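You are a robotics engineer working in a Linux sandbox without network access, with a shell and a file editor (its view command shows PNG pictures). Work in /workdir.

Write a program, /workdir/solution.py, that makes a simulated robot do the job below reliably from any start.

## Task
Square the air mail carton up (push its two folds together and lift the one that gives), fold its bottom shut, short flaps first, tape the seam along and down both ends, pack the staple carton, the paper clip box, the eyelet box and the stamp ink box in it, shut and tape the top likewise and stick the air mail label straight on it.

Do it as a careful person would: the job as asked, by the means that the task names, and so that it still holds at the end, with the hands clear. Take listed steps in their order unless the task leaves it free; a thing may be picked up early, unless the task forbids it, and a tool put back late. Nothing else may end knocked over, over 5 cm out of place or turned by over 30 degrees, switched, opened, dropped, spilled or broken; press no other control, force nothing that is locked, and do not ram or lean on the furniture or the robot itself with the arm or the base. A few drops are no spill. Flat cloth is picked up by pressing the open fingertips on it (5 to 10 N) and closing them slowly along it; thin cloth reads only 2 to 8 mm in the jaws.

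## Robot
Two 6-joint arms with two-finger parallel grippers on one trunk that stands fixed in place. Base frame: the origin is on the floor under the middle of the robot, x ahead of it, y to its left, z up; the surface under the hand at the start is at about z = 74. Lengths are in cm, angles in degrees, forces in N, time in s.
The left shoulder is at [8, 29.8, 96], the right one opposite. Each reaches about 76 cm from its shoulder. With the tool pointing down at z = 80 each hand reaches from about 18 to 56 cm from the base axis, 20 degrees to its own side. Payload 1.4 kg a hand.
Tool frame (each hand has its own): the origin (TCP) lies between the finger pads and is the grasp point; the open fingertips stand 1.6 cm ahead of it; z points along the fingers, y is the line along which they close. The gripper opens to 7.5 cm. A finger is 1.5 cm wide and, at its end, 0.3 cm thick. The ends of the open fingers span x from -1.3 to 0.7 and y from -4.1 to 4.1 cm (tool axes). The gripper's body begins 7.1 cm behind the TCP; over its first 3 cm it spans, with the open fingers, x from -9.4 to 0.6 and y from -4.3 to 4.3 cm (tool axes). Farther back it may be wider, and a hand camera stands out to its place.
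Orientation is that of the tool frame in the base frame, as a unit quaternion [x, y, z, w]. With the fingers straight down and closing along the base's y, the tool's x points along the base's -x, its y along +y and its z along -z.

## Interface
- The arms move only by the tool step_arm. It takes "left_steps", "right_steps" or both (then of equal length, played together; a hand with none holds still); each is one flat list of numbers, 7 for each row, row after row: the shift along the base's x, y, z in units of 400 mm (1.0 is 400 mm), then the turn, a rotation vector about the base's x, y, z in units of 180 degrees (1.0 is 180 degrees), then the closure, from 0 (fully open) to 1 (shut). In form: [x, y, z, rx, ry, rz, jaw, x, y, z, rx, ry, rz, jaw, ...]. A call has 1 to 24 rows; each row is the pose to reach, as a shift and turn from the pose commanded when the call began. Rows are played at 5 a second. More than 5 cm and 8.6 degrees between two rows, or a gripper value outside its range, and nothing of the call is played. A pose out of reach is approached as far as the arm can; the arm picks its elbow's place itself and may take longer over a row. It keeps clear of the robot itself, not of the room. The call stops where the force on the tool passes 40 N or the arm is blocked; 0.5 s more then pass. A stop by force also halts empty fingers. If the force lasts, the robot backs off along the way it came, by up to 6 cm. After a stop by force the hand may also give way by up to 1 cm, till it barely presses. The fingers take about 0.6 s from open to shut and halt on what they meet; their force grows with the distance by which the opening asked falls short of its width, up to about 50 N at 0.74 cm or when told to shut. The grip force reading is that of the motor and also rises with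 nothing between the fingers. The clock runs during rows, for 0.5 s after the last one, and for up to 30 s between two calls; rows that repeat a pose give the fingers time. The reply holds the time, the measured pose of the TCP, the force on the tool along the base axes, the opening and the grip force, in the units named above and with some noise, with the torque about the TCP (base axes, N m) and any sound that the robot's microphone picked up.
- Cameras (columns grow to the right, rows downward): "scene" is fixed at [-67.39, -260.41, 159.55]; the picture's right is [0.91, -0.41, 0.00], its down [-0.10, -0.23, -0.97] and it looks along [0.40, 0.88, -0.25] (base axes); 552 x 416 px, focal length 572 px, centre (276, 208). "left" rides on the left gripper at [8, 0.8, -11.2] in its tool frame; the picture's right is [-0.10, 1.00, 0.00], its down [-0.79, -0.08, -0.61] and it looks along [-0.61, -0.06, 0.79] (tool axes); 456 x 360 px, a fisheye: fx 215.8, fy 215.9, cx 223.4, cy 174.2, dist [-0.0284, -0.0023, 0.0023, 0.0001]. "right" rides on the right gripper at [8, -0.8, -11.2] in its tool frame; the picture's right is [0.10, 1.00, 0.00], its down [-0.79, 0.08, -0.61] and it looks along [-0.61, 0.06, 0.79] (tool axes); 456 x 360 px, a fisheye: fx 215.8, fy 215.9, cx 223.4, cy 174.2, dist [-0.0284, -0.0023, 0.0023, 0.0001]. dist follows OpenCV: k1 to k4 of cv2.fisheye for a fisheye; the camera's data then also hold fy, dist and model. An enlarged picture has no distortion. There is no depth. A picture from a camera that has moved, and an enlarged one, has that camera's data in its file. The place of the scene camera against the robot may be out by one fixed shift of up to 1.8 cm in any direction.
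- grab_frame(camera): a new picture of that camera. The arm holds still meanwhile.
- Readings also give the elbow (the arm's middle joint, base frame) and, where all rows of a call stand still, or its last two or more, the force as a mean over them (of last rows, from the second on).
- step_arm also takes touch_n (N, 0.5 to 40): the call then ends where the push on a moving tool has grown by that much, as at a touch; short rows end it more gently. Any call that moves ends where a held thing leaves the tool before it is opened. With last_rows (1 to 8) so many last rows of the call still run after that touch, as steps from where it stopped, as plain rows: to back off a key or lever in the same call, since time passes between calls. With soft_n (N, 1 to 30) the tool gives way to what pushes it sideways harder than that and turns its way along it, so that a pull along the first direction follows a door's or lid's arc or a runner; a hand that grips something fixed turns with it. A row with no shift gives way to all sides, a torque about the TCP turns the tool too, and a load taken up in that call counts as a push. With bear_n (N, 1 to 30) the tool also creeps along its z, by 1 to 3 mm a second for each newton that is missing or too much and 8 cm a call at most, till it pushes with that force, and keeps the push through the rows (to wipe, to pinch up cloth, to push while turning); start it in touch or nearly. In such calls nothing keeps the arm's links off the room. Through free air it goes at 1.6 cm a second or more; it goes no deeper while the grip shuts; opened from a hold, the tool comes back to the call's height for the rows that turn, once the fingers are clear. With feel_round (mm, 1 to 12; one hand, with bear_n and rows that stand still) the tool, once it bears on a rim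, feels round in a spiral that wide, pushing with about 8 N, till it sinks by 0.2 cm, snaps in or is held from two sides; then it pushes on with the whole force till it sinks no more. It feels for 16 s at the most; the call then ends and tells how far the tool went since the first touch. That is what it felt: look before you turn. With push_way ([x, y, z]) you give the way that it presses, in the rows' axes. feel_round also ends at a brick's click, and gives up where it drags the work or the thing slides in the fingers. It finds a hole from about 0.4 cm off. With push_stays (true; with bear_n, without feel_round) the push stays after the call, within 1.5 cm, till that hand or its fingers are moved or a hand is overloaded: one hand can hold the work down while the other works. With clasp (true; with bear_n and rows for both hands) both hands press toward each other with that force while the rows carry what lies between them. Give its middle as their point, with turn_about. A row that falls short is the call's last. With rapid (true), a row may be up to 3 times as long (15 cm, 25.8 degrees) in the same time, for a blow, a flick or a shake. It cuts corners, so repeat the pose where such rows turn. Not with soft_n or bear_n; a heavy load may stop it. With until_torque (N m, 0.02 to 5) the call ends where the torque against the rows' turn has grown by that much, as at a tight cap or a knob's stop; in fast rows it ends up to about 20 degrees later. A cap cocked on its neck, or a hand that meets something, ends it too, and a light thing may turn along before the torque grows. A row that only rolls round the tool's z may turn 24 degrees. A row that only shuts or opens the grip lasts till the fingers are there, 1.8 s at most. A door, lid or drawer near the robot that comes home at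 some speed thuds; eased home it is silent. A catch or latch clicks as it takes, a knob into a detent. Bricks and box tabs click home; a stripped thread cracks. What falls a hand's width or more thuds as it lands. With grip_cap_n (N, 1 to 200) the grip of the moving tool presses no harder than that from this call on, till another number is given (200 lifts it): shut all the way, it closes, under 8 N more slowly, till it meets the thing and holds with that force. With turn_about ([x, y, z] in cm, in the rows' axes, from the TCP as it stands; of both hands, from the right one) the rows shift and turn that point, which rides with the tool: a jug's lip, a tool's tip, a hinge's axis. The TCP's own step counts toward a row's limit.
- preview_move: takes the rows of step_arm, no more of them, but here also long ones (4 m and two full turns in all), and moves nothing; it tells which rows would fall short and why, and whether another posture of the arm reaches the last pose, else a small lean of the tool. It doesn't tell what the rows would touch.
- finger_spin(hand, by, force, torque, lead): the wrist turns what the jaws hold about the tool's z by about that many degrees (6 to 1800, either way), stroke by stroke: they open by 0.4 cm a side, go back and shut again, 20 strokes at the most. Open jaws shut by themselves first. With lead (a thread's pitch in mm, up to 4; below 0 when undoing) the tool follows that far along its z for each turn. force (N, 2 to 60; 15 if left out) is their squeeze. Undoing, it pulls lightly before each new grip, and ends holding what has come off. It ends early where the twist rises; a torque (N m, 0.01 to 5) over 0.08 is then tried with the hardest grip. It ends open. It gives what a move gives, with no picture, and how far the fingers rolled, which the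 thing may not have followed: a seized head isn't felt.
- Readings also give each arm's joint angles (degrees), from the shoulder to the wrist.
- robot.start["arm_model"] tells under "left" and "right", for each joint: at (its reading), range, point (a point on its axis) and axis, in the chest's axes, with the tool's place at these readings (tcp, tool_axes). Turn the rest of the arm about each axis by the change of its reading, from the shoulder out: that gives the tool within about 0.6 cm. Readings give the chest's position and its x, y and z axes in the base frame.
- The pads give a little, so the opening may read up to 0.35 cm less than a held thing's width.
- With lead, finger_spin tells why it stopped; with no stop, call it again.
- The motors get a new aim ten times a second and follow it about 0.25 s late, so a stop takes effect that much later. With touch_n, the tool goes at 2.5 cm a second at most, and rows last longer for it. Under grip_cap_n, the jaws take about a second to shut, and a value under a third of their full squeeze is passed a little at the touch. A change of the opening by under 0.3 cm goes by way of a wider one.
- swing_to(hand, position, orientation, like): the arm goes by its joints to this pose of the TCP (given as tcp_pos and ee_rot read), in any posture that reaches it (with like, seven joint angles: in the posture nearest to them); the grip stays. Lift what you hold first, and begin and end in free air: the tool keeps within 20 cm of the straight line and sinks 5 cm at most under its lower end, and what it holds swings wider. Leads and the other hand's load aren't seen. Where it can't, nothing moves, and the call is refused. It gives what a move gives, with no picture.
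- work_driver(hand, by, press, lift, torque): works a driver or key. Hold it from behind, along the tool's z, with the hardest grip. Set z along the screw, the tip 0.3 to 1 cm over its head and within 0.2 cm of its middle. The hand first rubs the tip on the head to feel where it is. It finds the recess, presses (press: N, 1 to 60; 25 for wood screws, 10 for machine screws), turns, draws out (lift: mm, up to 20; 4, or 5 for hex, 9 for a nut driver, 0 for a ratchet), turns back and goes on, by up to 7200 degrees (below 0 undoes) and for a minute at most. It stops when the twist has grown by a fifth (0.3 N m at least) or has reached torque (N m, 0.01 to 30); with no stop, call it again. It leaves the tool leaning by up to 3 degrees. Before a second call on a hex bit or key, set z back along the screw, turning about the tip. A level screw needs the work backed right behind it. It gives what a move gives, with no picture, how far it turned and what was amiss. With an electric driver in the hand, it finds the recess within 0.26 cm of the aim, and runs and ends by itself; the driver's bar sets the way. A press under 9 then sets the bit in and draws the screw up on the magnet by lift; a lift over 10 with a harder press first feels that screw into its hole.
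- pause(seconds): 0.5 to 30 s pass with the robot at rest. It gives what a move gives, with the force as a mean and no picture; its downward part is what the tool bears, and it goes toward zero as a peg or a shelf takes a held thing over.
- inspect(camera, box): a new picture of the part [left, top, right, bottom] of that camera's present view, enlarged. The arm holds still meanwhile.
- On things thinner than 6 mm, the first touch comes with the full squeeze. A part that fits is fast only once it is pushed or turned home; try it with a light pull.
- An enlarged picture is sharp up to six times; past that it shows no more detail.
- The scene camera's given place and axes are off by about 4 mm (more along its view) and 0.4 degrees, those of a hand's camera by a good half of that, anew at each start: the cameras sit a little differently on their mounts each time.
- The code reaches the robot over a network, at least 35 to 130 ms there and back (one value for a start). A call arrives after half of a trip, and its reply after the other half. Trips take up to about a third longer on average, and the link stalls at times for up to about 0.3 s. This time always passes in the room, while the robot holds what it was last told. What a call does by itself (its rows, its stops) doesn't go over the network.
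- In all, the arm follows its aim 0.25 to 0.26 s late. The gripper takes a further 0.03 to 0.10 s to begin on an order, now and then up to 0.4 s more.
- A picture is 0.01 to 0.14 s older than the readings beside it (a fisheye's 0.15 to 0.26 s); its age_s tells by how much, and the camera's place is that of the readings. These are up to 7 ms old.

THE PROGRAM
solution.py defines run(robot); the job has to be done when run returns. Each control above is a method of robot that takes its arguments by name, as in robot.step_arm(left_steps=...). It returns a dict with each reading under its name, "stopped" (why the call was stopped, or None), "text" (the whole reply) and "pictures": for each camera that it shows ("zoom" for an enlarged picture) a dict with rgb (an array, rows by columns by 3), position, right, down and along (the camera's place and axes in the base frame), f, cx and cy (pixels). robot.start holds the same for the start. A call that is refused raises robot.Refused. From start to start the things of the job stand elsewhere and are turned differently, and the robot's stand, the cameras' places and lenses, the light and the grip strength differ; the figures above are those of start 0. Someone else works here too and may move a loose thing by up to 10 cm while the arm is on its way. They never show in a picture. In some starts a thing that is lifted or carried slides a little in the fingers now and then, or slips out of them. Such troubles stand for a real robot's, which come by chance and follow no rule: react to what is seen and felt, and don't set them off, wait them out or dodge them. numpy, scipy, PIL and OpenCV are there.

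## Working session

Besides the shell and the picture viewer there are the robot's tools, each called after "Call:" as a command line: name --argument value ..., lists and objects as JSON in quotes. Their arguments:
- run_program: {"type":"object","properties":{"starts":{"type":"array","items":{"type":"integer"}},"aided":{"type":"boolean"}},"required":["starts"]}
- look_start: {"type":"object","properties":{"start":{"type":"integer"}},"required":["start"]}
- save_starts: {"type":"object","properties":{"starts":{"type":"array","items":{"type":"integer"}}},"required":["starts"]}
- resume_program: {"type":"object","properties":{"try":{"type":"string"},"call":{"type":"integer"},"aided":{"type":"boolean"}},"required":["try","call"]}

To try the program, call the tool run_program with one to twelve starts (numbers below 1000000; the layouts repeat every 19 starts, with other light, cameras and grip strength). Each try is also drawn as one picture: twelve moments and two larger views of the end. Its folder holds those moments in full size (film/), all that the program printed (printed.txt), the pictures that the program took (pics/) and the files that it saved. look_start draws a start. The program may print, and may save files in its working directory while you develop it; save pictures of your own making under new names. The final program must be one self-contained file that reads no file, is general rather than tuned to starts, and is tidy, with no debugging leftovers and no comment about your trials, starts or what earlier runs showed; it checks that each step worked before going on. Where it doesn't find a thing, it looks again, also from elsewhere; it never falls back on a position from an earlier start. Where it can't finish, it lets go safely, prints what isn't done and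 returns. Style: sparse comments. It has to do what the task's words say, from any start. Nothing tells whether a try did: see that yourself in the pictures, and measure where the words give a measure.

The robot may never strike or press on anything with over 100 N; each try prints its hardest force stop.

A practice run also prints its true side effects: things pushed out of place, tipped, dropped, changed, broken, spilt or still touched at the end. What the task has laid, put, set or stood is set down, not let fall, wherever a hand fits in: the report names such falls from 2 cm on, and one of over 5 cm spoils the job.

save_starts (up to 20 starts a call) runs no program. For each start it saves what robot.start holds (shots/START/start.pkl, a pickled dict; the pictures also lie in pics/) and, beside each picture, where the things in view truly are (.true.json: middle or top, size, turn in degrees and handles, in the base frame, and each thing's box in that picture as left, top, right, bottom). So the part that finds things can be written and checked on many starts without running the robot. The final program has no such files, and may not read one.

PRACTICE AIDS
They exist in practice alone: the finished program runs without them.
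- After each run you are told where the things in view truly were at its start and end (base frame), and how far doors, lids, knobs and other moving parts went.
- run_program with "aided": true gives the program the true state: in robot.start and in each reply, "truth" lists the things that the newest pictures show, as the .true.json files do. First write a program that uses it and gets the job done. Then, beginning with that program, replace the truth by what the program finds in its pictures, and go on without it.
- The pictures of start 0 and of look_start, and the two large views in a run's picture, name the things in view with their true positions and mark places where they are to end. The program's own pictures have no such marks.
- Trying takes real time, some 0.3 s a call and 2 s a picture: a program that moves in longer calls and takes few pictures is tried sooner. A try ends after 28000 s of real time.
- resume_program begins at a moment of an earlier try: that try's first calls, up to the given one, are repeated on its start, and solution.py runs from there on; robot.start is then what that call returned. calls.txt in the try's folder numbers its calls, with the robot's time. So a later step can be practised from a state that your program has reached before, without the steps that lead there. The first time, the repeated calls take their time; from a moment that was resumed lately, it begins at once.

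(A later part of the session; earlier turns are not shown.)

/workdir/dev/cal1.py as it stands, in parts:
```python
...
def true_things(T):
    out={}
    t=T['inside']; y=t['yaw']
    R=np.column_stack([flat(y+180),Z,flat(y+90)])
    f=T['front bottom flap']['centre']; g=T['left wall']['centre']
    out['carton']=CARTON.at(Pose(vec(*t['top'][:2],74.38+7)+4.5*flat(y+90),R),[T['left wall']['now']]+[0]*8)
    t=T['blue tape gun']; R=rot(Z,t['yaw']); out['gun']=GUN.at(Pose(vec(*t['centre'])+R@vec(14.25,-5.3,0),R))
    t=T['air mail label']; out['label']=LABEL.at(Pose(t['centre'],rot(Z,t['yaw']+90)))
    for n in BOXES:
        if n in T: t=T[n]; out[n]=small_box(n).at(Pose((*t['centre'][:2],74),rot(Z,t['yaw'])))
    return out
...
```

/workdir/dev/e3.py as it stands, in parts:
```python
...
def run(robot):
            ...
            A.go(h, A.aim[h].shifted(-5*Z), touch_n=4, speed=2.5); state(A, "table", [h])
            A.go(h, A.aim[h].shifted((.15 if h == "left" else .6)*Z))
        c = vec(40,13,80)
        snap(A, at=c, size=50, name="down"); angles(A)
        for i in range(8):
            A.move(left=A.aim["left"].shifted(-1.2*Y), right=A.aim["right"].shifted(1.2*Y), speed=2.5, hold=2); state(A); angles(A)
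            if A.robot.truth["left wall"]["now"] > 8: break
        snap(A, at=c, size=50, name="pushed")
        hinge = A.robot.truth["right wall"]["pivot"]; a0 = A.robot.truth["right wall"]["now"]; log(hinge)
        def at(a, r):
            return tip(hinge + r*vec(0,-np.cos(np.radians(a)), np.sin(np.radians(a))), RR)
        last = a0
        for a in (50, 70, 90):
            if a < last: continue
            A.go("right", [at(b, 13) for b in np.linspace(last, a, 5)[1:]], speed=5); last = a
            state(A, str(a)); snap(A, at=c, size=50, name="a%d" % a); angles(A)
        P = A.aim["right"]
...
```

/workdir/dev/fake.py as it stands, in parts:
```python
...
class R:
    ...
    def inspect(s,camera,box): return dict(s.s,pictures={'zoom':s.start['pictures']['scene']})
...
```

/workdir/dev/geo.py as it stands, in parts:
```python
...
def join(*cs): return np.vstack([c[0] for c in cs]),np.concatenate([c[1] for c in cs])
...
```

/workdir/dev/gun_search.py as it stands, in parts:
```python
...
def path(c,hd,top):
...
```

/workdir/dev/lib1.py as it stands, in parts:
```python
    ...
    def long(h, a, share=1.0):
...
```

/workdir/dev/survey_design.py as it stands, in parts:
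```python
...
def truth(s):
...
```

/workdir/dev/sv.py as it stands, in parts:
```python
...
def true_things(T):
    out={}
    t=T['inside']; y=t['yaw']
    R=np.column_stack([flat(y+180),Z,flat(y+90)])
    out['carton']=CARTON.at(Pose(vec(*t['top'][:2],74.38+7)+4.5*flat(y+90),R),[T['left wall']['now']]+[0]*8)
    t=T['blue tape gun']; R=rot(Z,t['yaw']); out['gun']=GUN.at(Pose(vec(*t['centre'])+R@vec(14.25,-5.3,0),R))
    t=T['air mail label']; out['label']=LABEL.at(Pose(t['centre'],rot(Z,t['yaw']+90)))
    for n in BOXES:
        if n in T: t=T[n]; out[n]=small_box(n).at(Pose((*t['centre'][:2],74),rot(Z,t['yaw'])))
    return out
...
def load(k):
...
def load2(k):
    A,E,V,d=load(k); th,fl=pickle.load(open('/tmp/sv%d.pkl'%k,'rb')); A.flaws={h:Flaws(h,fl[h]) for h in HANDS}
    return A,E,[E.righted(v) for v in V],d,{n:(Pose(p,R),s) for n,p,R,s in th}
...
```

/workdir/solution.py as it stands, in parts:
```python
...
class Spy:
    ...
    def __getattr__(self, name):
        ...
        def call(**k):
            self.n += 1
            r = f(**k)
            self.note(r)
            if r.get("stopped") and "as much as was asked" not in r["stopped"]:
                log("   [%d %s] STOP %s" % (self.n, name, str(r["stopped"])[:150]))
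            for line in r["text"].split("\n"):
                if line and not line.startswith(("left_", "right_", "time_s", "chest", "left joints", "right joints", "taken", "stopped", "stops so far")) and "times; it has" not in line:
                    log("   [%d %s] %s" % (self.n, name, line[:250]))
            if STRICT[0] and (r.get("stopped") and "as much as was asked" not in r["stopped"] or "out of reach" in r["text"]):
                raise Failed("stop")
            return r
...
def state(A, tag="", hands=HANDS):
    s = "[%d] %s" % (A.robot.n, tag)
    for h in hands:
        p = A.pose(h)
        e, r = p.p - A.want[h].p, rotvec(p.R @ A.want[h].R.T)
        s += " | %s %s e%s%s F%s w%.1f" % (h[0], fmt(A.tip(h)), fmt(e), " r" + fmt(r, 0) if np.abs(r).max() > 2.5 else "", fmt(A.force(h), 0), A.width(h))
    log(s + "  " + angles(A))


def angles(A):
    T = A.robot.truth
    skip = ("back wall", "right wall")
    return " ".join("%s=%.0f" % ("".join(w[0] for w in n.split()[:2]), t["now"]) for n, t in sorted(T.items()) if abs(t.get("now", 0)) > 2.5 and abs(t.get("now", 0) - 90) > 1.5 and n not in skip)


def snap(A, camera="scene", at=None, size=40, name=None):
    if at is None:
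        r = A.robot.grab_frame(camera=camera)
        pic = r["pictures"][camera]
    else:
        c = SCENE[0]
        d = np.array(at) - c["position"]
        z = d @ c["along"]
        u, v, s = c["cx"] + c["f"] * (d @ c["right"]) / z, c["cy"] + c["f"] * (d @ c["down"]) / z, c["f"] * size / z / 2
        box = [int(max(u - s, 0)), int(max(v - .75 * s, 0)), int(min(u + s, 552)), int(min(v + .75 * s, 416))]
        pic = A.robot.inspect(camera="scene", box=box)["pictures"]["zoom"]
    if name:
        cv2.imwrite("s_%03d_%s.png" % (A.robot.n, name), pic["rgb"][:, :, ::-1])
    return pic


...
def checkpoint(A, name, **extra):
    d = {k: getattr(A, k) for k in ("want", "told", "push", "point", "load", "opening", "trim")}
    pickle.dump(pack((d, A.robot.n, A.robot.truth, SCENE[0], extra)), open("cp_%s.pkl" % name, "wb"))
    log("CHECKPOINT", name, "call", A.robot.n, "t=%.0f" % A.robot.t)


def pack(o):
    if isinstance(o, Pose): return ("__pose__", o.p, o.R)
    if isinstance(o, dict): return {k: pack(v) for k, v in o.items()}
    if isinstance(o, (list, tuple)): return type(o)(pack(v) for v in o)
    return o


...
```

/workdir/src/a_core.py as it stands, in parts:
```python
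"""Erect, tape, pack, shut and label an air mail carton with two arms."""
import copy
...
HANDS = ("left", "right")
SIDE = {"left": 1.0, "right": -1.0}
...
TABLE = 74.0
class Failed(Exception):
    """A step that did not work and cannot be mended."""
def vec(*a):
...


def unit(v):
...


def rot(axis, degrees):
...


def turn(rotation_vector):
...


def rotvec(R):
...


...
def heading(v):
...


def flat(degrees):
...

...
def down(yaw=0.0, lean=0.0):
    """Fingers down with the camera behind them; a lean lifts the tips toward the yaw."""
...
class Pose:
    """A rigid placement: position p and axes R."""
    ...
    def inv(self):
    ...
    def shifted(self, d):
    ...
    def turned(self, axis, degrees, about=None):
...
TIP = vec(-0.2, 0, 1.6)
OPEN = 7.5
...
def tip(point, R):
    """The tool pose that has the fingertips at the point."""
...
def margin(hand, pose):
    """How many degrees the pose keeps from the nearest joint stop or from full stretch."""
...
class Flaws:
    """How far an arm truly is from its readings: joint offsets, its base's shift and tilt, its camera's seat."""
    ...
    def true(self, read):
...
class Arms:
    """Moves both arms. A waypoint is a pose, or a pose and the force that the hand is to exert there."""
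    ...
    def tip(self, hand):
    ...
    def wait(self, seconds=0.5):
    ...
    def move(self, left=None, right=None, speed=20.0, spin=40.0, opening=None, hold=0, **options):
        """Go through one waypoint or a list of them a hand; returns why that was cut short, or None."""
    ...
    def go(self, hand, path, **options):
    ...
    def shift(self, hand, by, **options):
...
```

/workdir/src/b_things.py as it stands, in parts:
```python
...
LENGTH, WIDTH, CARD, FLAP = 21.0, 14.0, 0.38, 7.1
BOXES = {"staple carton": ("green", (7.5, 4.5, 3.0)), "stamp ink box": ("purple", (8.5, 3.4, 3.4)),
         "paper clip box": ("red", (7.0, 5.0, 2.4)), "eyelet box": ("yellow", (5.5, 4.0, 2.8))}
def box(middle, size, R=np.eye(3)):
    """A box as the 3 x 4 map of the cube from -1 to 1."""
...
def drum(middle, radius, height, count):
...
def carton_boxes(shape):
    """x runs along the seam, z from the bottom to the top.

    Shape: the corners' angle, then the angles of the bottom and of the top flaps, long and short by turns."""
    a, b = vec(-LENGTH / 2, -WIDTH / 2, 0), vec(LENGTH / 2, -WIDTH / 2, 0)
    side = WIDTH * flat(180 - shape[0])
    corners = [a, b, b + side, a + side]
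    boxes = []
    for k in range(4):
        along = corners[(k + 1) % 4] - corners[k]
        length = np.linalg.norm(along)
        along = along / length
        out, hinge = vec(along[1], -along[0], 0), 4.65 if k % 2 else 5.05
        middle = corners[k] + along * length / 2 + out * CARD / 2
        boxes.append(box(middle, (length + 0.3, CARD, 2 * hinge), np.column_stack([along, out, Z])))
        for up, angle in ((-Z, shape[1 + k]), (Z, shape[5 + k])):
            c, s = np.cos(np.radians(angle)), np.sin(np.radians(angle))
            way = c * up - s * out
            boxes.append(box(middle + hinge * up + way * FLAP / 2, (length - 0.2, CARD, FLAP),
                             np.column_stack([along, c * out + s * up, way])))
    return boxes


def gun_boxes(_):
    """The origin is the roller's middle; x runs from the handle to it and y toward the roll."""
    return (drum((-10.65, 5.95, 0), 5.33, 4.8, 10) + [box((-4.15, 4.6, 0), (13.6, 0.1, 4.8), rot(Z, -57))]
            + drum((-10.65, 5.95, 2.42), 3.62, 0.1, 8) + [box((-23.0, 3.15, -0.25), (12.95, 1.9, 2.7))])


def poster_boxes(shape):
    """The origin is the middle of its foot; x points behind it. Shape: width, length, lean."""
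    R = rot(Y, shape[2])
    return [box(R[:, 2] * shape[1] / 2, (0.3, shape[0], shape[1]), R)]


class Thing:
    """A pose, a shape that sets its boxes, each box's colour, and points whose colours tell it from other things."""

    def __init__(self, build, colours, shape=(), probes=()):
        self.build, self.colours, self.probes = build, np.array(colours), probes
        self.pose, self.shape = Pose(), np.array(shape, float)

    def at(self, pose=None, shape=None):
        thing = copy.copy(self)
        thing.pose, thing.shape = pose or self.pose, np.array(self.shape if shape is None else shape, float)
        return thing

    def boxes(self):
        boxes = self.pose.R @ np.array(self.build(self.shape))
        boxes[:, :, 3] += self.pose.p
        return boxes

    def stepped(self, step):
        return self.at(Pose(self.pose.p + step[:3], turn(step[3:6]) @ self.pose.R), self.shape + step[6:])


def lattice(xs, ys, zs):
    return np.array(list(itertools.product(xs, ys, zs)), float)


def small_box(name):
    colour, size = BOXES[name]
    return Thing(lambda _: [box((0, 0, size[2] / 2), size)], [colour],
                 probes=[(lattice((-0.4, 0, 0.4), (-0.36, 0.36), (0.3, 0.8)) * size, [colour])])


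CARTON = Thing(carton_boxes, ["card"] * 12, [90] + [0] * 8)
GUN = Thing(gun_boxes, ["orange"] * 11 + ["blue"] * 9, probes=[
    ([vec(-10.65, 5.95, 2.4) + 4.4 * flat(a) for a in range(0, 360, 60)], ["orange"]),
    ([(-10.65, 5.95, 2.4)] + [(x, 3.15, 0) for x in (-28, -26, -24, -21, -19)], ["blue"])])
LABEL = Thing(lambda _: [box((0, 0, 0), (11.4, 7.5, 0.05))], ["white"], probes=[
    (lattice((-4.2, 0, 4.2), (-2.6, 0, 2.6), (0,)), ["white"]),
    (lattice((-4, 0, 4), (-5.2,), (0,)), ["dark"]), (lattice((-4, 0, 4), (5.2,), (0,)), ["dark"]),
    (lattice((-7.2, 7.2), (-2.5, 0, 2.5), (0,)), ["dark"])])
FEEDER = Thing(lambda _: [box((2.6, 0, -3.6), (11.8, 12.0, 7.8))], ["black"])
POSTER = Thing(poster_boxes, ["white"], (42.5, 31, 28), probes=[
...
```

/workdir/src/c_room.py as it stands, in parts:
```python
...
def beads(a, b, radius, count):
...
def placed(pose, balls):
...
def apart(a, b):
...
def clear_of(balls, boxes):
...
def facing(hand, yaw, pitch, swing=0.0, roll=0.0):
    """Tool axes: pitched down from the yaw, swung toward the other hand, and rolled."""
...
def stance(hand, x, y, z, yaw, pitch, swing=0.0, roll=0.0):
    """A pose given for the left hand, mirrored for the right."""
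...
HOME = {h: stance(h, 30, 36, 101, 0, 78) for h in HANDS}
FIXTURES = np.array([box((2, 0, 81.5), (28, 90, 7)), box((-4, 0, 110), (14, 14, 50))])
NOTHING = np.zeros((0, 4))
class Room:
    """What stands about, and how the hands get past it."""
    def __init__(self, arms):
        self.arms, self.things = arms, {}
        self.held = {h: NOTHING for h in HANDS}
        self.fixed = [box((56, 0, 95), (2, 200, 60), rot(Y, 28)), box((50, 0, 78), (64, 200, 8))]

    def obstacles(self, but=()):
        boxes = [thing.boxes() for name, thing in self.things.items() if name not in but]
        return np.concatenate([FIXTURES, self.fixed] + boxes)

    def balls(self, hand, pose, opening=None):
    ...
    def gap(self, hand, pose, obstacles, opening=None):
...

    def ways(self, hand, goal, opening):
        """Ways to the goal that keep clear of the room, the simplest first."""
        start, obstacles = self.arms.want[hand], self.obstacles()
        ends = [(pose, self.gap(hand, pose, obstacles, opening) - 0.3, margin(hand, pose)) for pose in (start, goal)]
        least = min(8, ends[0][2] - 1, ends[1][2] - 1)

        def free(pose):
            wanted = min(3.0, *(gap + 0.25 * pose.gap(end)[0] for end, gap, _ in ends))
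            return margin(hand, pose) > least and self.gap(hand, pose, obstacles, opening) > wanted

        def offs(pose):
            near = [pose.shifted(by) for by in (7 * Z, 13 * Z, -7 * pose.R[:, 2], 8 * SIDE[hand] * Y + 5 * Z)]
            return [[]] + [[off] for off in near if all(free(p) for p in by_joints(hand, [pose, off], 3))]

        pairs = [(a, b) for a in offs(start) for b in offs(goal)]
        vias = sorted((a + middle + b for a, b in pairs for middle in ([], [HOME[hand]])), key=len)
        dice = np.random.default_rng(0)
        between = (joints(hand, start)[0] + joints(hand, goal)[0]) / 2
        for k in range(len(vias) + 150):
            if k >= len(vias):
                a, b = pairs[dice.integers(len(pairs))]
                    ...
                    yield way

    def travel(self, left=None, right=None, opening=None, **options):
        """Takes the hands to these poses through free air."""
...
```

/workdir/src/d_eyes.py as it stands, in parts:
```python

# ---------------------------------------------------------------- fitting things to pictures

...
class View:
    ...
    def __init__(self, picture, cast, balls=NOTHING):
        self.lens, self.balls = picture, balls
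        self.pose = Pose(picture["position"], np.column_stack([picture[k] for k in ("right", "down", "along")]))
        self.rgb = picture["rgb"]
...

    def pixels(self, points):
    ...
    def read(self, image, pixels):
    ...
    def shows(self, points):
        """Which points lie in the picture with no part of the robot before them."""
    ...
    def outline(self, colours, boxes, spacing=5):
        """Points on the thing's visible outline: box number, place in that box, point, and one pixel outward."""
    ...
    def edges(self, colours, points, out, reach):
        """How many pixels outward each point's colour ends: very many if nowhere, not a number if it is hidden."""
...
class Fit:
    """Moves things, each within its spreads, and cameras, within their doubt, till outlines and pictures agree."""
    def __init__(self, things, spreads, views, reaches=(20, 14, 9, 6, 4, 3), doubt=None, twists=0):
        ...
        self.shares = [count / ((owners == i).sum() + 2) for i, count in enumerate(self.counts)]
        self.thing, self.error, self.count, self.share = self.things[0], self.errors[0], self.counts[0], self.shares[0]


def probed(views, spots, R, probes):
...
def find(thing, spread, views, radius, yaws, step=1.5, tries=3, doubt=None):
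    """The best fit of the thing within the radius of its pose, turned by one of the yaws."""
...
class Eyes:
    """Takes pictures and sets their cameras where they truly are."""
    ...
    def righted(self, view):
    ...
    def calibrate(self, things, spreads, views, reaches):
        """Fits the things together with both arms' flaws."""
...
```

```bash
cd /workdir; python3 - <<'EOF'
p='/workdir/src/b_things.py'; s=open(p).read()
a=s.index('class Thing:')
s=s[:a]+'''class Thing:
    """A pose, a shape that sets its boxes, each box's colour, and points whose colours tell it from other things.

    It counts as seen where the share "sure" of its outline is found."""

    def __init__(self, build, colours, sure=0.0, shape=(), probes=()):
        self.build, self.colours, self.sure, self.probes = build, np.array(colours), sure, probes
        self.pose, self.shape = Pose(), np.array(shape, float)

    def at(self, pose=None, shape=None):
        thing = copy.copy(self)
        thing.pose, thing.shape = pose or self.pose, np.array(self.shape if shape is None else shape, float)
        return thing

    def boxes(self):
        boxes = self.pose.R @ np.array(self.build(self.shape))
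        boxes[:, :, 3] += self.pose.p
        return boxes

    def stepped(self, step):
        return self.at(Pose(self.pose.p + step[:3], turn(step[3:6]) @ self.pose.R), self.shape + step[6:])


def lattice(xs, ys, zs):
    return np.array(list(itertools.product(xs, ys, zs)), float)


def small_box(name):
    colour, size = BOXES[name]
    return Thing(lambda shape: [box((0, 0, shape[2] / 2), shape)], [colour], 0.42, size,
                 [(lattice((-0.4, 0, 0.4), (-0.36, 0.36), (0.3, 0.8)) * size, [colour])])


CARTON = Thing(carton_boxes, ["card"] * 12, 0.7, [90] + [0] * 8)
FLAT_CARTON = Thing(carton_boxes, ["card"] * 12, 0.7, [2] + [0] * 8, [
    (lattice((-22, -15, -7, 1, 8), (-6.3,), (-10, -7, 0, 7, 10)), ["card"]),
    (np.vstack([lattice((-27, 13), (-7,), (-9, 0, 9)), lattice((-20, -7, 6), (-7,), (-15, 15))]), ["table"])])
GUN = Thing(gun_boxes, ["orange"] * 11 + ["blue"] * 9, 0.52, probes=[
    ([ROLL + 2.4 * Z + 4.4 * flat(a) for a in range(0, 360, 60)], ["orange"]),
    ([ROLL + 2.4 * Z] + [(x, 3.15, 0) for x in (-28, -26, -24, -21, -19)], ["blue"])])
LABEL = Thing(lambda _: [box((0, 0, 0), (11.4, 7.5, 0.05))], ["white"], 0.6, probes=[
    (lattice((-4.2, 0, 4.2), (-2.6, 0, 2.6), (0,)), ["white"]), (lattice((-7.2, 7.2), (-2.5, 0, 2.5), (0,)), ["dark"]),
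    (lattice((-4, 0, 4), (-5.2,), (0,)), ["dark"]), (lattice((-4, 0, 4), (5.2,), (0,)), ["dark"])])
FEEDER = Thing(lambda _: [box((2.6, 0, -3.6), (11.8, 12.0, 7.8))], ["black"])
POSTER = Thing(lambda _: [box(LEANING[:, 2] * 15.5, (0.3, 42.5, 31), LEANING)], ["white"], 0.42, probes=[
    (lattice((0,), (-19, -10, 0, 10, 19), (1.5, 8, 15)) @ LEANING.T, ["white", "card"]),
    (lattice((0,), (-12, -4, 4, 12), (6, 16, 24)) @ LEANING.T, ["card"]),
    (np.vstack([lattice((-2.5,), (-18, -6, 6, 18), (0,)), lattice((0,), (-24, 24), (0,))]), ["table"])])
POSTER_STAND = Thing(lambda _: [box((12, 0, 6), (11, 42.5, 12))], ["white"])
'''
a=s.index('def poster_boxes'); b=s.index('class Thing:')
s=s[:a]+s[b:]
s=s.replace('''BOXES = {''','''ROLL, LEANING = vec(-10.65, 5.95, 0), rot(Y, 28)
BOXES = {''')
s=s.replace('''(drum((-10.65, 5.95, 0), 5.33''','''(drum(ROLL, 5.33''').replace("drum((-10.65, 5.95, 2.42), 3.62","drum(ROLL + 2.42 * Z, 3.62")
open(p,'w').write(s)

p='/workdir/src/c_room.py'; s=open(p).read()
s=s.replace('''        self.fixed = [box((56, 0, 95), (2, 200, 60), rot(Y, 28)), box((50, 0, 78), (64, 200, 8))]

    def obstacles(self, but=()):
        boxes = [thing.boxes() for name, thing in self.things.items() if name not in but]
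        return np.concatenate([FIXTURES, self.fixed] + boxes)
''','''        self.fixed = {"table": [box((50, 0, 78), (64, 200, 8))], "walls": [box((56, 0, 95), (2, 200, 60), LEANING)]}

    def obstacles(self, but=()):
        boxes = {**self.fixed, **{name: thing.boxes() for name, thing in self.things.items()}}
        return np.concatenate([FIXTURES] + [boxes[name] for name in boxes if name not in but])
''')
s=s.replace('''    def ways(self, hand, goal, opening):''','''    def ease(self, hand, path, obstacles, opening=None):
        """The least room that the hand has on this path: to things in cm, to its joints' stops in 8 degrees."""
        poses = [w[0] if isinstance(w, tuple) else w for w in path]
        least = min(margin(hand, pose) for pose in poses) / 8
        return least if least < 0 else min(least, *(self.gap(hand, pose, obstacles, opening) for pose in poses))

    def easiest(self, hand, options, path, but=(), opening=None, enough=2.5):
        """The first option whose path has room enough, or else the one with most, and its room."""
        obstacles, best = self.obstacles(but), (None, -np.inf)
        for option in options:
            ease = self.ease(hand, path(option), obstacles, opening)
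            if ease > best[1] + 0.05:
                best = option, ease
            if ease >= enough:
                break
        return best

    def ways(self, hand, goal, opening):''')
open(p,'w').write(s)

p='/workdir/src/d_eyes.py'; s=open(p).read()
s=s.replace('''        self.thing, self.error, self.count, self.share = self.things[0], self.errors[0], self.counts[0], self.shares[0]
''','''        self.thing, self.error, self.count, self.share = self.things[0], self.errors[0], self.counts[0], self.shares[0]
        self.sure = all(n >= 14 and share >= t.sure for t, n, share in zip(things, self.counts, self.shares))
''')
open(p,'w').write(s)
EOF
cat > src/e_bench.py <<'EOF'


# ---------------------------------------------------------------- keeping track of the things

SURVEY = ((28, 36, 102, 0, 80), (38, 34, 107, 0, 60), (31, 20, 104, -52, 68), (37, 33, 90, -1, 50, 48, 12),
          (41, 16, 89, -3, 86, -7, 105), (40, 14, 90, 16, 35, 12, 81), (36, 18, 87, -23, 101, 19, -103),
          (34, 15, 98, -5, 26, 41, -96))
LOOKOUTS = ((29, 32, 101, -27, 72), (28, 36, 102, 0, 80), (38, 34, 107, 0, 60), (27, 22, 105, -45, 62))
LYING = np.column_stack([Y, Z, X])
ON_TABLE = (3, 3, 0, 0, 0, 10)
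GUN_HEIGHT, LABEL_HEIGHT = TABLE + 2.9, TABLE + 7.5


def mottle(views, points):
    """How much the colour changes along a row of points."""
    total = 0.0
    for view in views:
        red, _, blue = view.read(view.rgb, view.pixels(points)[None])[0].T
        total += np.abs(np.diff((red - blue)[view.shows(points)])).sum()
    return total


class Bench:
    """The arms, the eyes and what is known of the table."""

    def __init__(self, robot):
        self.arms = Arms(robot)
        self.room, self.eyes = Room(self.arms), Eyes(self.arms)
        self.things = self.room.things
        self.near = self.left_end = self.right_end = self.spot = self.gun_home = self.gun_park = None

    def look_from(self, place, hands=HANDS):
        self.room.travel(**{h: stance(h, *place) for h in hands}, opening=0, hold=1)
        return [self.eyes.view(h) for h in hands]

    def survey(self):
        """Finds the things and, from how they look out of many postures, the arms' flaws."""
        wanted = {"gun": (GUN.at(Pose((50, -20, GUN_HEIGHT))), range(-180, 180, 12)),
                  "label": (LABEL.at(Pose((55, -25, LABEL_HEIGHT))), range(-80, 81, 10)),
                  "poster": (POSTER.at(Pose((60, 0, TABLE))), range(-30, 31, 10)),
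                  **{name: (small_box(name).at(Pose((45, 20, TABLE))), range(0, 180, 20)) for name in BOXES}}
        for places in (SURVEY, LOOKOUTS[::-1] + SURVEY[3:], SURVEY):
            views = [view for place in places for view in self.look_from(place)]
            carton = find(FLAT_CARTON.at(Pose((42, 14, TABLE + 7.38), LYING)), ON_TABLE, views[:6], 40, range(-90, 90, 10),
                          step=2.5, doubt=np.diag(np.tile((0.6, 0.6, 0.6, 2, 2, 2), 6) ** 2)).thing
            carton = self.eyes.calibrate([carton], [ON_TABLE], views, (40, 30, 20, 14, 9, 6)).thing
            views = [self.eyes.righted(view) for view in views]
            bottom, top = (mottle(views, carton.pose @ lattice(np.linspace(-23, 9, 80), (-6.2,), (z,))) for z in (-4.3, 4.3))
            if top > bottom:
                carton = carton.at(carton.pose.turned(Z, 180, carton.pose @ (-7, 0, 0)))
            found = {"carton": carton}
            for name, (thing, yaws) in wanted.items():
                found[name] = find(thing, ON_TABLE, views[:8], 55, yaws).thing
            fit = self.eyes.calibrate(list(found.values()), [ON_TABLE] * len(found), views, (12, 9, 6, 4, 3))
            if fit.sure:
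                self.things.update(zip(found, fit.things))
                return self.map_table([self.eyes.righted(view) for view in views[:8]])
        raise Failed("not all things were found")

    def map_table(self, views):
        xs, ys = np.arange(8.0, 50), np.arange(-85.0, 86)
        rows = [lattice((x,), ys, (TABLE,)) for x in xs]
        seen = np.array([np.max([v.shows(row) * v.read(v.masks["table"], v.pixels(row)[None])[0] for v in views], axis=0)
                         for row in rows])
        first = np.argmax(seen[:, np.abs(ys) < 55].mean(axis=1) > 0.45)
        ends = ys[seen[first + 3:first + 15].mean(axis=0) > 0.5]
        self.near, self.right_end, self.left_end = xs[first], ends[0], ends[-1]
        self.room.fixed = {"table": [box((self.near + 37, 0, TABLE - 2), (76, 180, 4))],
                           "walls": [box((self.near + 76, 0, 100), (2, 180, 80)), box((50, self.left_end + 1, 100), (120, 2, 80))],
                           "feeder": FEEDER.at(self.things["label"].pose).boxes(),
                           "stand": POSTER_STAND.at(self.things["poster"].pose).boxes()}
        foot = self.things["poster"].pose @ lattice((0,), np.linspace(-21, 21, 43), (0,))
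        far = foot[np.abs(foot[:, 1]) < 13, 0].min(initial=99)
        self.spot = vec(min(max(42, self.near + 13), far - 14.5), 2, TABLE)
        self.gun_home = self.things["gun"].pose

    def see(self, name, views, spread=ON_TABLE, radius=13, yaws=range(-45, 46, 15)):
        """Whether the views show the thing where it should be or round about; notes its place."""
        fit = Fit([self.things[name]], [spread], views)
        if not fit.sure and radius:
            fit = find(self.things[name], spread, views, radius, yaws)
        if fit.sure:
            self.things[name] = fit.thing
        return fit.sure

    def seek(self, name, spread=ON_TABLE, hands=HANDS):
        """Looks for the thing from one lookout after the other."""
        views = []
        for place in LOOKOUTS:
            views += self.look_from(place, hands)
            if self.see(name, views, spread) or len(views) > 2 and self.see(name, views, spread, 40, range(-180, 180, 15)):
                return views
        raise Failed(f"the {name} is not to be seen")

    def hover(self, name, plan, opening, spread=ON_TABLE):
        """Takes the hands to the poses that plan() gives for the thing, and after it if it has been moved meanwhile."""
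        for _ in range(4):
            before, goals = self.things[name].pose, plan()
            self.room.travel(**goals, opening=opening, hold=1)
            if not self.see(name, [self.eyes.view(h) for h in goals], spread):
                self.seek(name, spread)
            elif max(np.divide(before.gap(self.things[name].pose), (2, 8))) < 1:
                return
        raise Failed(f"the {name} does not stay where it is seen")

    def both(self, path, **options):
        return self.arms.move(**{h: path(h) for h in HANDS}, **options)
EOF
cat > src/f_carry.py <<'EOF'


# ---------------------------------------------------------------- carrying the tape gun and the boxes

GUN_BALLS = np.vstack([beads((-28, 3.15, 0), (-17, 3.15, 0), 1.5, 5), beads((-4, 2, 0), (-0.5, 0.3, 0), 2.4, 2),
                       [(*(ROLL + 3.1 * flat(a)), 2.6) for a in range(0, 360, 45)]])
GUN_MIDDLE, GUN_WEIGHT = vec(-12, 4.5, 0), 4.5
FORWARD = [Pose((-22.6, 3.15, -0.7), down(0, lean)) for lean in (0, -8, -16, 10)]
BACKWARD = Pose((-19.4, 3.15, -0.7), down(180))


def take_up(bench, hand, name, grip, balls, weight, rise, least, **squeeze):
    """Grips the thing under the hand and lifts it; says whether it has come along."""
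    arms, thing = bench.arms, bench.things[name]
    wide = arms.opening[hand]
    if not arms.go(hand, thing.pose @ grip, speed=10, hold=1) and arms.grip(hand, 0, **squeeze) > least:
        bench.room.held[hand] = placed(grip.inv(), balls)
        arms.load[hand] = (weight[0] * Z, grip.inv() @ weight[1])
        arms.wait(0.5)
        arms.shift(hand, rise * Z, speed=9)
        if arms.width(hand) > least:
            bench.carried[name] = bench.things.pop(name)
            return True
    let_go(bench, hand, wide)
    arms.go(hand, (thing.pose @ grip).shifted(rise * Z))
    return False


def let_go(bench, hand, opening):
    arms = bench.arms
    bench.room.held[hand], arms.load[hand], arms.point[hand] = NOTHING, (np.zeros(3), TIP), TIP
    arms.go(hand, arms.want[hand])
    arms.grip(hand, opening, grip_cap_n=200)


def set_down(bench, hand, name, pose, grip, rise, least, opening):
    """Carries the held thing to the pose and leaves it there; says whether it stayed in the hand so long."""
    arms, end = bench.arms, pose @ grip
    bench.room.travel(**{hand: end.shifted(rise * Z)}, speed=15, spin=30)
    kept = arms.width(hand) > least
    if kept:
        arms.go(hand, end, speed=8, hold=1)
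    last = arms.pose(hand) @ grip.inv()
    let_go(bench, hand, opening)
    if kept:
        arms.shift(hand, rise * Z)
    bench.things[name] = bench.carried.pop(name).at(pose if kept else Pose((*last.p[:2], pose.p[2]), pose.R))
    return kept


def gun_grip(bench, grips, poses):
    """The easiest of the grips for the gun at all these poses."""
    return bench.room.easiest("right", grips, lambda grip: [(pose @ grip).shifted(z * Z) for pose in poses for z in (0, 10)],
                              but=("gun", "carton", "table"), opening=5.5, enough=2.2)


def take_gun(bench, grips, goals=()):
    for _ in range(3):
        def grip():
            return gun_grip(bench, grips, [bench.things["gun"].pose, *goals])[0]

        bench.hover("gun", lambda: {"right": (bench.things["gun"].pose @ grip()).shifted(10 * Z)}, 5.5)
        chosen = grip()
        if take_up(bench, "right", "gun", chosen, GUN_BALLS, (GUN_WEIGHT, GUN_MIDDLE), 11, 1.2):
            return chosen
    raise Failed("the tape gun could not be picked up")


def move_gun(bench, goal):
    for _ in range(3):
        grip = take_gun(bench, FORWARD, [goal])
        set_down(bench, "right", "gun", goal, grip, 11, 1.2, 5.5)
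        if not bench.see("gun", [bench.eyes.view("right")]):
            bench.seek("gun")
        if max(np.divide(goal.gap(bench.things["gun"].pose), (2.5, 10))) < 1:
            return
    raise Failed("the tape gun could not be moved")


def park_gun(bench):
    """Lays the gun aside, turned so far that it can be gripped from either end."""
    room, best = bench.room, (None, -np.inf)
    lane = [box(bench.spot + (0, -7, 5), (24, 44, 10))]
    obstacles = np.concatenate([room.obstacles(("gun", "table")), lane])
    for x, y, yaw in lattice(np.arange(bench.near + 6, 50, 2), np.arange(-32, bench.right_end + 8, -2), range(25, 75, 6)):
        pose = Pose((x, y, GUN_HEIGHT), rot(Z, yaw)) @ Pose(-ROLL)
        score = min(clear_of(placed(pose, GUN_BALLS), obstacles), margin("right", pose @ BACKWARD) / 8, 2.5)
        cost = 0.02 * np.hypot(x - 36, y + 36)
        if score - cost > best[1]:
            score = min(score, gun_grip(bench, [BACKWARD], [pose])[1], gun_grip(bench, FORWARD[:1], [pose])[1])
            best = max(best, (pose, score - cost), key=lambda pair: pair[1])
    bench.gun_park = best[0]
    move_gun(bench, bench.gun_park)


def box_opening(thing):
    return min(OPEN, thing.shape[1] + 2.8)


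def box_grip(bench, name, height, leans=(0,), skews=(0,), tilts=(0,)):
    """The most upright grip across the box that has room, and that room."""
    thing = bench.things[name]
    options = sorted(itertools.product((0, 180), skews, leans, tilts), key=lambda o: np.abs(o) @ (0, 1.5, 1, 4))
    grips = [tip(height * Z, down(end + skew, lean) @ rot(X, tilt)) for end, skew, lean, tilt in options]
    return bench.room.easiest("left", grips, lambda grip: [(thing.pose @ grip).shifted(z * Z) for z in (0.3, 7)],
                              but=(name, "table", "carton"), opening=box_opening(thing), enough=1.8)


def take_box(bench, name, choose):
    """Picks the box up with the grip that choose() gives; returns that grip, or None if the box has not come along."""
    wide = box_opening(bench.things[name])
    bench.hover(name, lambda: {"left": (bench.things[name].pose @ choose()).shifted(7 * Z)}, wide)
    grip, (length, width, height) = choose(), bench.things[name].shape
    balls = beads((-length / 3, 0, height / 2), (length / 3, 0, height / 2), width / 2, 3)
    return grip if take_up(bench, "left", name, grip, balls, (1.0, height / 2 * Z), 7, width - 1.2, grip_cap_n=20) else None


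def draw_near(bench, name):
    """Presses on the nearer end of a box that is too far off to be gripped, and pulls."""
    arms, shoulder = bench.arms, vec(6, 30, TABLE)

    def stroke():
        thing = bench.things[name]
        pull = unit(shoulder + 30 * X - thing.pose.p)
        along, across = (axis * np.sign(axis @ pull) for axis in thing.pose.R.T[:2])
        top = thing.pose.p + thing.shape[2] * Z + 0.22 * thing.shape[0] * along - 0.4 * across
        points = [top + 6 * Z, top, top + 9 * pull]
        leans = [facing("left", heading(top - shoulder), pitch, 0, roll) for pitch in (55, 45, 36) for roll in (0, 70, -70)]
        R = bench.room.easiest("left", leans, lambda R: [tip(p, R) for p in points], but=(name,), opening=0, enough=2)[0]
        return [tip(p, R) for p in points], pull

    bench.hover(name, lambda: {"left": stroke()[0][0]}, 0)
    (_, top, end), pull = stroke()
    arms.go("left", [top, (top, -4 * Z)], speed=6, hold=1) or arms.go("left", (end, 2 * pull - 4 * Z), speed=6)
    arms.go("left", [arms.want["left"], arms.want["left"].shifted(7 * Z)])
    bench.things[name] = bench.things[name].at(bench.things[name].pose.shifted(8 * pull))
    bench.seek(name, hands=["left"])


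def stage_box(bench, name):
    """Brings the box to where it is out of the carton's way and can be gripped from straight above."""
    def slanted():
        return box_grip(bench, name, 0.9, (0, 15, -15, 30), (0, 15, -15), (0, 8, -8))

    for _ in range(6):
        thing = bench.things[name]
        if thing.pose.p[1] > 30 and box_grip(bench, name, 0.9)[1] > 1.2:
            return
        if slanted()[1] < 0.7:
            draw_near(bench, name)
            continue
        grip = take_box(bench, name, lambda: slanted()[0])
        if grip is not None:
            others = [bench.things[other].pose.p for other in BOXES if other in bench.things]
            spots = lattice(np.arange(max(bench.near + 6, 27), 48, 2), np.arange(33, bench.left_end - 12, 2), (TABLE,))
            apart_ = np.minimum(cdist(spots, others).min(axis=1), 11.5)
            obstacles = bench.room.obstacles(("table",))
            free = [min(clear_of(np.array([[*spot, 6.0]]), obstacles), 0) for spot in spots]
            spot = spots[np.argmax(apart_ + free - 0.02 * np.linalg.norm(spots[:, :2] - (40, 42), axis=1))]
            pose = Pose(spot, rot(Z, heading(spot - (6, 30, 0)) - heading(grip.R[:, 1]) + 90))
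            if set_down(bench, "left", name, pose, grip, 7, thing.shape[1] - 1.2, box_opening(thing)):
                if bench.see(name, [bench.eyes.view("left")]):
                    continue
        seek_box(bench, name)
    raise Failed(f"the {name} could not be brought within reach")


def seek_box(bench, name):
    """Looks for a box that may have fallen on any of its sides."""
    thing, views = bench.things[name], []
    length, width, height = BOXES[name][1]
    for place in LOOKOUTS:
        views += bench.look_from(place, ["left"])
        fits = [find(thing.at(shape=shape), ON_TABLE, views, 45, range(0, 180, 20))
                for shape in ((length, width, height), (length, height, width), (width, height, length))]
        fit = max(fits, key=lambda fit: fit.count * fit.share)
        if fit.sure:
            bench.things[name] = fit.thing
            return
    raise Failed(f"the {name} is not to be seen")


def make_room(bench):
    park_gun(bench)
    bench.room.travel(right=HOME["right"])
    for name in sorted(BOXES, key=lambda name: bench.things[name].pose.p[0]):
        stage_box(bench, name)
EOF
sed -i 's/        self.things = self.room.things/        self.things, self.carried = self.room.things, {}/' src/e_bench.py
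cat > src/g_carton.py <<'EOF'


# ---------------------------------------------------------------- squaring and turning the carton

LOOSE = (3, 3, 0, 0, 0, 10, 15, *[5] * 8)
FLAT_RIM = np.vstack([beads((x, -17.8, 0.5), (x, 17.8, 0.5), 0.1, 9) for x in (-12.2, 12.2)])


def flat_middle(bench):
    """The middle of the flat carton on the table, with x toward its top flaps."""
    pose = bench.things["carton"].pose
    return Pose((*(pose @ (-7, -7, 0))[:2], TABLE), rot(Z, heading(pose.R[:, 2])))


def slide_flat(bench, goal):
    """One stroke with two fingertips on the flat carton, toward the goal and square to the robot."""
    def plan():
        start = flat_middle(bench)
        angle = np.clip(-heading(start.R[:, 0]), -42, 42)
        way = [Pose(start.p + min(2 * t, 1) * (goal - start.p), rot(Z, angle * t) @ start.R) for t in np.linspace(0, 1, 7)]
        for k in range(1, 7):
            while clear_of(placed(way[k], FLAT_RIM), bench.things["poster"].boxes()) < min(k / 3, 1.2):
                way[k] = way[k].shifted(-0.5 * X)
        paths = {}
        for h in HANDS:
            points = [pose @ (start.R.T @ flat(90 - angle / 2) * 10.5 * SIDE[h] + 0.7 * Z) for pose in way]
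            points = [points[0] + 6 * Z] + points
            leans = [facing(h, 0, pitch, 15, roll) for pitch, roll in ((75, 0), (62, 0), (88, 0), (100, 0), (90, 60))]
            R = bench.room.easiest(h, leans, lambda R: [tip(p, R) for p in points], but=("carton", "table"), opening=0)[0]
            paths[h] = [tip(p, R) for p in points]
        return paths, way[-1] @ start.inv()

    def dragging(path):
        return [(b, 2.5 * (b.p - a.p) / max(a.gap(b)[0], 0.15) - 4.5 * Z) for a, b in zip(path[1:], path[2:])]

    bench.hover("carton", lambda: {h: path[0] for h, path in plan()[0].items()}, 0)
    paths, change = plan()
    if not bench.both(lambda h: [paths[h][1], (paths[h][1], -4.5 * Z)], speed=7, hold=1):
        bench.both(lambda h: dragging(paths[h]), speed=7, hold=1)
        bench.things["carton"] = bench.things["carton"].at(change @ bench.things["carton"].pose)
    bench.both(lambda h: [bench.arms.want[h], bench.arms.want[h].shifted(7 * Z)], speed=12)
    if not bench.see("carton", [bench.eyes.view(h) for h in HANDS]):
        bench.seek("carton")


def open_flat(bench):
    """Pushes the two folds together and lifts the right one up and over, far enough for the creases to give."""
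    arms = bench.arms
    tilted = {h: rot(X, -40 * SIDE[h]) @ down() for h in HANDS}

    def beside(h, y, z):
        return flat_middle(bench) @ tip(vec(0, SIDE[h] * y, z), tilted[h])

    bench.hover("carton", lambda: {h: beside(h, 20.5, 8) for h in HANDS}, {"left": 0, "right": 0.5})
    middle = flat_middle(bench)

    def way(*force):
        return middle.R @ vec(0, *force)

    def here(h):
        return middle @ Pose((middle.inv() @ arms.pose(h).p) * (0, 1, 1) + beside_x[h], tilted[h])

    beside_x = {h: tip(0 * X, tilted[h]).p * X for h in HANDS}
    bench.both(lambda h: (beside(h, 20.5, 0.1), -4 * Z), speed=7, hold=1)
    low = {h: arms.tip(h)[2] - TABLE for h in HANDS}
    bench.both(lambda h: (beside(h, 16.3, low[h]), way(-1.5 * SIDE[h], -3.5)), speed=4, hold=1)
    bench.both(lambda h: (here(h), way(-7 * SIDE[h], -4)), speed=4, hold=1)
    arms.move(left=(here("left"), way(-9, -7)), right=(here("right"), way(10, -1)), speed=4, hold=1)
    left, right = here("left"), here("right")
    fold = vec(*(left @ TIP)[:2], TABLE + 0.4)
    span = np.linalg.norm(arms.tip("left") - arms.tip("right"))

    def corner(angle):
        return fold + way(-LENGTH - 14.2 * np.cos(np.radians(angle)), 14.2 * np.sin(np.radians(angle)))

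    def push(angle, force, off, toward=None):
        return Pose(corner(angle) + off, right.R), force * unit(fold - corner(angle) if toward is None else toward)

    def given():
        return span - np.linalg.norm(arms.tip("left") - arms.tip("right")) > 1.3

    off = right.p - corner(2)
    arms.move(left=(left, way(-10, -7)), right=[push(a, f, off) for a, f in ((8, 13), (16, 15), (26, 15), (36, 14))],
              speed=4, hold=1)
    for force in (19, 23, 27):
        if not given():
            arms.move(left=(left, way(-0.7 * force, -9)), right=push(36, force, off), speed=4, hold=2)
    if not given() or arms.tip("right")[2] < TABLE + 3:
        bench.both(lambda h: [here(h), beside(h, 21, 2), beside(h, 21, 9)], speed=8)
        return
    off = -1.2 * right.R[:, 2]
    arms.move(left=(left, way(-6, -6)), right=push(45, 10, off), speed=4, opening={"right": 2.0}, hold=1)
    arms.move(left=(left, way(-5, -5)), right=[push(a, 7, off) for a in (55, 65, 75, 85)] + [push(90, 11, off, way(0.45, -1))],
              speed=7)
    arms.go("left", [left.shifted(way(4, 1.5)), tip(fold + way(13, 10), rot(X, -25) @ down(0, 15))])
    arms.go("right", [push(a, 10, off, way(0.35, -1)) for a in np.linspace(95, 135, 6)], speed=6, hold=1)
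    arms.wait(4)
    arms.go("right", [push(a, 0, off) for a in np.linspace(130, 75, 6)], speed=8)
    arms.shift("right", -4 * right.R[:, 2])
    bench.things["carton"] = CARTON.at(Pose(fold + way(-10.9, 7), middle.R @ LYING), [70] + [0] * 8)


def square_up(bench):
    goal = bench.spot - 4 * Y
    for _ in range(4):
        for _ in range(7):
            middle = flat_middle(bench)
            if np.linalg.norm(middle.p - goal) < 1.6 and abs(heading(middle.R[:, 0])) < 4:
                break
            slide_flat(bench, goal)
        open_flat(bench)
        bench.seek("carton", LOOSE)
        if bench.things["carton"].shape[0] > 45:
            return
    raise Failed("the carton did not open")


def middle_of(carton):
    return carton.pose @ (WIDTH / 2 * (flat(180 - carton.shape[0]) - Y))


def turn_over(bench, grasp, lift, height):
    """Clasps the carton by its ends, this far from its middle, and tips it a quarter turn away from the robot."""
    arms, carton = bench.arms, bench.things["carton"]
    start, yaw, goal = middle_of(carton), heading(carton.pose.R[:, 0]) - 90, vec(*bench.spot[:2], height)

    def clasp(h, t, out=0.0, up=0.0, force=0.0, raised=0.0):
        z = np.interp(t, (0, 0.12, 0.35, 0.7, 0.9, 1), (start[2], start[2] + 2.5, lift, lift, min(lift, height + 5), height))
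        point = vec(*(start + t * (goal - start))[:2], z + up) + rot(Z, yaw * (1 - t)) @ rot(Y, 90 * t) @ grasp
        outward = SIDE[h] * flat(yaw * (1 - t) + 90)
        R = facing(h, yaw * (1 - t), 30 + 90 * t + raised, 52, -90)
        return Pose(point + (10.9 + out) * outward, R) @ Pose((-0.7, 0, -1.6)), -force * outward

    bench.room.travel(**{h: clasp(h, 0, 4)[0] for h in HANDS}, opening=OPEN)
    if not bench.both(lambda h: clasp(h, 0, force=6), speed=4, hold=1):
        bench.both(lambda h: [clasp(h, t, up=0.6 * t, force=6) for t in np.linspace(0.1, 1, 10)], speed=8, spin=25, hold=1)
        bench.both(lambda h: clasp(h, 1, up=-0.6, force=6), speed=3, hold=1)
        bench.things["carton"] = carton.at(Pose(goal, rot(Y, 90) @ rot(Z, -yaw) @ carton.pose.R), [90, *carton.shape[1:]])
    bench.both(lambda h: [arms.want[h], arms.want[h].shifted(4 * SIDE[h] * Y + 0.8 * Z)], speed=6)
    bench.seek("carton", LOOSE)


def stand_on_top(bench):
    turn_over(bench, vec(0, 0, 1.5), TABLE + 15.5, TABLE + 12.15)
EOF
cat > src/y_run.py <<'EOF'


# ---------------------------------------------------------------- the job

STEPS = (("find the things", Bench.survey), ("make room", make_room), ("square the carton up", square_up),
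         ("turn its bottom up", stand_on_top))
EOF
cat > src/z_dev.py <<'EOF'


# ---------------------------------------------------------------- development aids
import os, pickle, time, json, sys, traceback
np.set_printoptions(precision=2, suppress=True, linewidth=200)
LOG = open("log.txt", "a", buffering=1)
START = int(os.getcwd().split("start")[-1].split("_")[0]) if "start" in os.getcwd() else -1
BENCH = [None]


def log(*a):
    print(*[round(float(x), 2) if isinstance(x, (float, np.floating)) else x for x in a], file=LOG)


def fmt(v, n=1):
    return "(" + " ".join("%.*f" % (n, x) for x in np.ravel(v)) + ")"


def caller():
    f = sys._getframe(2)
    while f.f_code.co_name in ("both", "go", "shift", "grip", "move", "_play", "call", "wait", "<lambda>", "<listcomp>", "spy_move", "travel", "view", "look_from", "seek", "hover"): f = f.f_back
    return "%s:%d" % (f.f_code.co_name, f.f_lineno - f.f_code.co_firstlineno)


class Spy:
    def __init__(self, robot):
        self.r, self.start, self.Refused, self.n, self.truth, self.fresh, self.t = robot, robot.start, robot.Refused, 0, {}, {}, 0
        self.note(robot.start)

    def note(self, r):
        if r.get("truth"):
            self.fresh = {t["name"].replace("air mail carton ", ""): t for t in r["truth"]}
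            self.truth.update(self.fresh)
        self.t = r.get("time_s", self.t)

    def __getattr__(self, name):
        f = getattr(self.r, name)

        def call(**k):
            self.n += 1
            r = f(**k)
            self.note(r)
            if r.get("stopped") and "as much as was asked" not in r["stopped"]:
                log("   [%d] STOP %s" % (self.n, str(r["stopped"])[:150]))
            for line in r["text"].split("\n"):
                if line and not line.startswith(("left_", "right_", "time_s", "chest", "left joints", "right joints", "taken", "stopped", "stops so far")) and "times; it has" not in line:
                    log("   [%d] %s" % (self.n, line[:200]))
            return r
        return call


def state(A, tag="", hands=HANDS):
    s = "[%d] %s" % (A.robot.n, tag)
    for h in hands:
        p = A.pose(h)
        e, r = p.p - A.want[h].p, rotvec(p.R @ A.want[h].R.T)
        s += " | %s %s e%s%s F%s w%.1f" % (h[0], fmt(A.tip(h)), fmt(e), " r" + fmt(r, 0) if np.abs(r).max() > 2.5 else "", fmt(A.force(h), 0), A.width(h))
    log(s + "  " + angles(A))


def angles(A):
    skip = ("back wall", "right wall")
    return " ".join("%s=%.0f" % ("".join(w[0] for w in n.split()[:2]), t["now"]) for n, t in sorted(A.robot.fresh.items()) if abs(t.get("now", 0)) > 4 and n not in skip)


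_move = Arms.move
def spy_move(self, left=None, right=None, **k):
    why = _move(self, left, right, **k)
    f = sys._getframe(1)
    state(self, ("~" if f.f_code.co_name == "travel" else "") + caller(), [h for h, p in zip(HANDS, (left, right)) if p is not None])
    return why
Arms.move = spy_move


def true_pose(A, name, thing):
    T = A.robot.fresh
    if name == "carton":
        mine, seen = [], []
        names = [w + s for w in ("front", "left", "back", "right") for s in (" wall", " bottom flap", " top flap")]
        A_ = A.robot.truth
        if "left wall" not in A_: return None
        shape = [A_["left wall"]["now"]] + [A_.get(w + s, {}).get("now", 0) for s in (" bottom flap", " top flap") for w in ("front", "left", "back", "right")]
        for n, b in zip(names, carton_boxes(shape)):
            if n in T and "centre" in T[n]: mine.append(b[:, 3]); seen.append(T[n]["centre"])
        if len(mine) < 4: return None
        mine, seen = np.array(mine), np.array(seen, float)
        R = Rotation.align_vectors(seen - seen.mean(0), mine - mine.mean(0))[0].as_matrix()
        return Pose(seen.mean(0) - R @ mine.mean(0), R), np.array(shape)
    t = T.get({"gun": "blue tape gun", "label": "air mail label"}.get(name, name))
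    if not t: return None
    R = rot(Z, t["yaw"] + 90 * (name == "label"))
    if name in BOXES:
        if (R.T @ thing.pose.R)[0, 0] < 0: R = R @ rot(Z, 180)
        return Pose(vec(*t["centre"]) - thing.shape[2] / 2 * Z, R), thing.shape
    return Pose(vec(*t["centre"]) + (R @ vec(14.25, -5.3, 0) if name == "gun" else 0), R), thing.shape


FITS = []
_fit = Fit.__init__
def spy_fit(self, *a, **k):
    _fit(self, *a, **k); FITS.append(self); del FITS[:-8]
Fit.__init__ = spy_fit


def draw(v, things, reach=4, k=1.5):
    im = cv2.resize(v.rgb.astype(np.uint8)[:, :, ::-1], None, fx=k, fy=k, interpolation=cv2.INTER_CUBIC)
    for t in things:
        w, l, P, o = v.outline(t.colours, t.boxes(), 5)
        if not len(w): continue
        for p, x in zip(v.pixels(P), v.edges(t.colours[w], P, o, reach)):
            cv2.circle(im, tuple(int(a) for a in ((p + .5) * k - .5) * 16), 14, (0, 255, 0) if abs(x) < 1.5 else (255, 0, 255) if np.isnan(x) else (0, 0, 255) if x > 99 else (0, 255, 255), -1, cv2.LINE_AA, 4)
    return im


def keep(tag, views, things):
    n = BENCH[0].arms.robot.n
    cv2.imwrite("v_%03d_%s.jpg" % (n, tag), np.hstack([draw(v, things) for v in views[-2:]]))
    pickle.dump(pack(dict(views=[dict(lens=dict(v.lens, rgb=cv2.imencode(".jpg", v.rgb, (1, 97))[1]), pose=v.pose, balls=v.balls, hand=v.hand, cast=BENCH[0].eyes.casts[v.hand]) for v in views],
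                          things=[(t.pose, t.shape) for t in things], truth=BENCH[0].arms.robot.fresh)), open("v_%03d_%s.pkl" % (n, tag), "wb"))


def report(b, name, extra=""):
    t = b.things[name]; true = true_pose(b.arms, name, t)
    s = "[%d] SEE %s %s hd %.0f %s" % (b.arms.robot.n, name, fmt(t.pose.p), heading(t.pose.R[:, 0]), extra)
    if name == "carton": s += " shape" + fmt(t.shape, 0)
    if true:
        s += " ERR" + fmt(t.pose.p - true[0].p) + fmt(rotvec(t.pose.R @ true[0].R.T))
        if name == "carton": s += fmt(t.shape - true[1], 0)
    log(s)


_see = Bench.see
def spy_see(self, name, views, *a, **k):
    FITS.clear(); before = self.things[name]
    ok = _see(self, name, views, *a, **k)
    report(self, name, "%s %s" % ("" if ok else "UNSURE", " ".join("%.2f/%d" % (f.share, f.count) for f in FITS)))
    if views: keep(name.split()[0], views, [self.things[name] if ok else FITS[0].thing])
    return ok
Bench.see = spy_see


def snap(at, size=50, name="s"):
    A, c = BENCH[0].arms, SCENE[0]
    d = np.array(at) - c["position"]
    z = d @ c["along"]
    u, v, s = c["cx"] + c["f"] * (d @ c["right"]) / z, c["cy"] + c["f"] * (d @ c["down"]) / z, c["f"] * size / z / 2
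    pic = A.robot.inspect(camera="scene", box=[int(max(u - s, 0)), int(max(v - .75 * s, 0)), int(min(u + s, 552)), int(min(v + .75 * s, 416))])["pictures"]["zoom"]
    cv2.imwrite("s_%03d_%s.png" % (A.robot.n, name), pic["rgb"][:, :, ::-1])


SCENE = [None]
KINDS = {"carton": CARTON, "gun": GUN, "label": LABEL, "poster": POSTER, **{n: small_box(n) for n in BOXES}}


def pack(o):
    if isinstance(o, Pose): return ("__pose__", o.p, o.R)
    if isinstance(o, Flaws): return ("__flaws__", o.hand, o.values)
    if isinstance(o, dict): return {k: ("__thing__", pack(v.pose), v.shape, k) if isinstance(v, Thing) else pack(v) for k, v in o.items()}
    if isinstance(o, (list, tuple)): return type(o)(pack(v) for v in o)
    return o


def unpack(o):
    if isinstance(o, tuple) and o and isinstance(o[0], str):
        if o[0] == "__pose__": return Pose(o[1], o[2])
        if o[0] == "__flaws__": return Flaws(o[1], o[2])
        if o[0] == "__thing__": return (FLAT_CARTON if o[3] == "carton" and o[2][0] < 20 else KINDS[o[3]]).at(unpack(o[1]), o[2])
    if isinstance(o, dict): return {k: unpack(v) for k, v in o.items()}
    if isinstance(o, (list, tuple)): return type(o)(unpack(v) for v in o)
    return o


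def checkpoint(b, k):
    skip = ("robot", "last", "arms", "room", "eyes")
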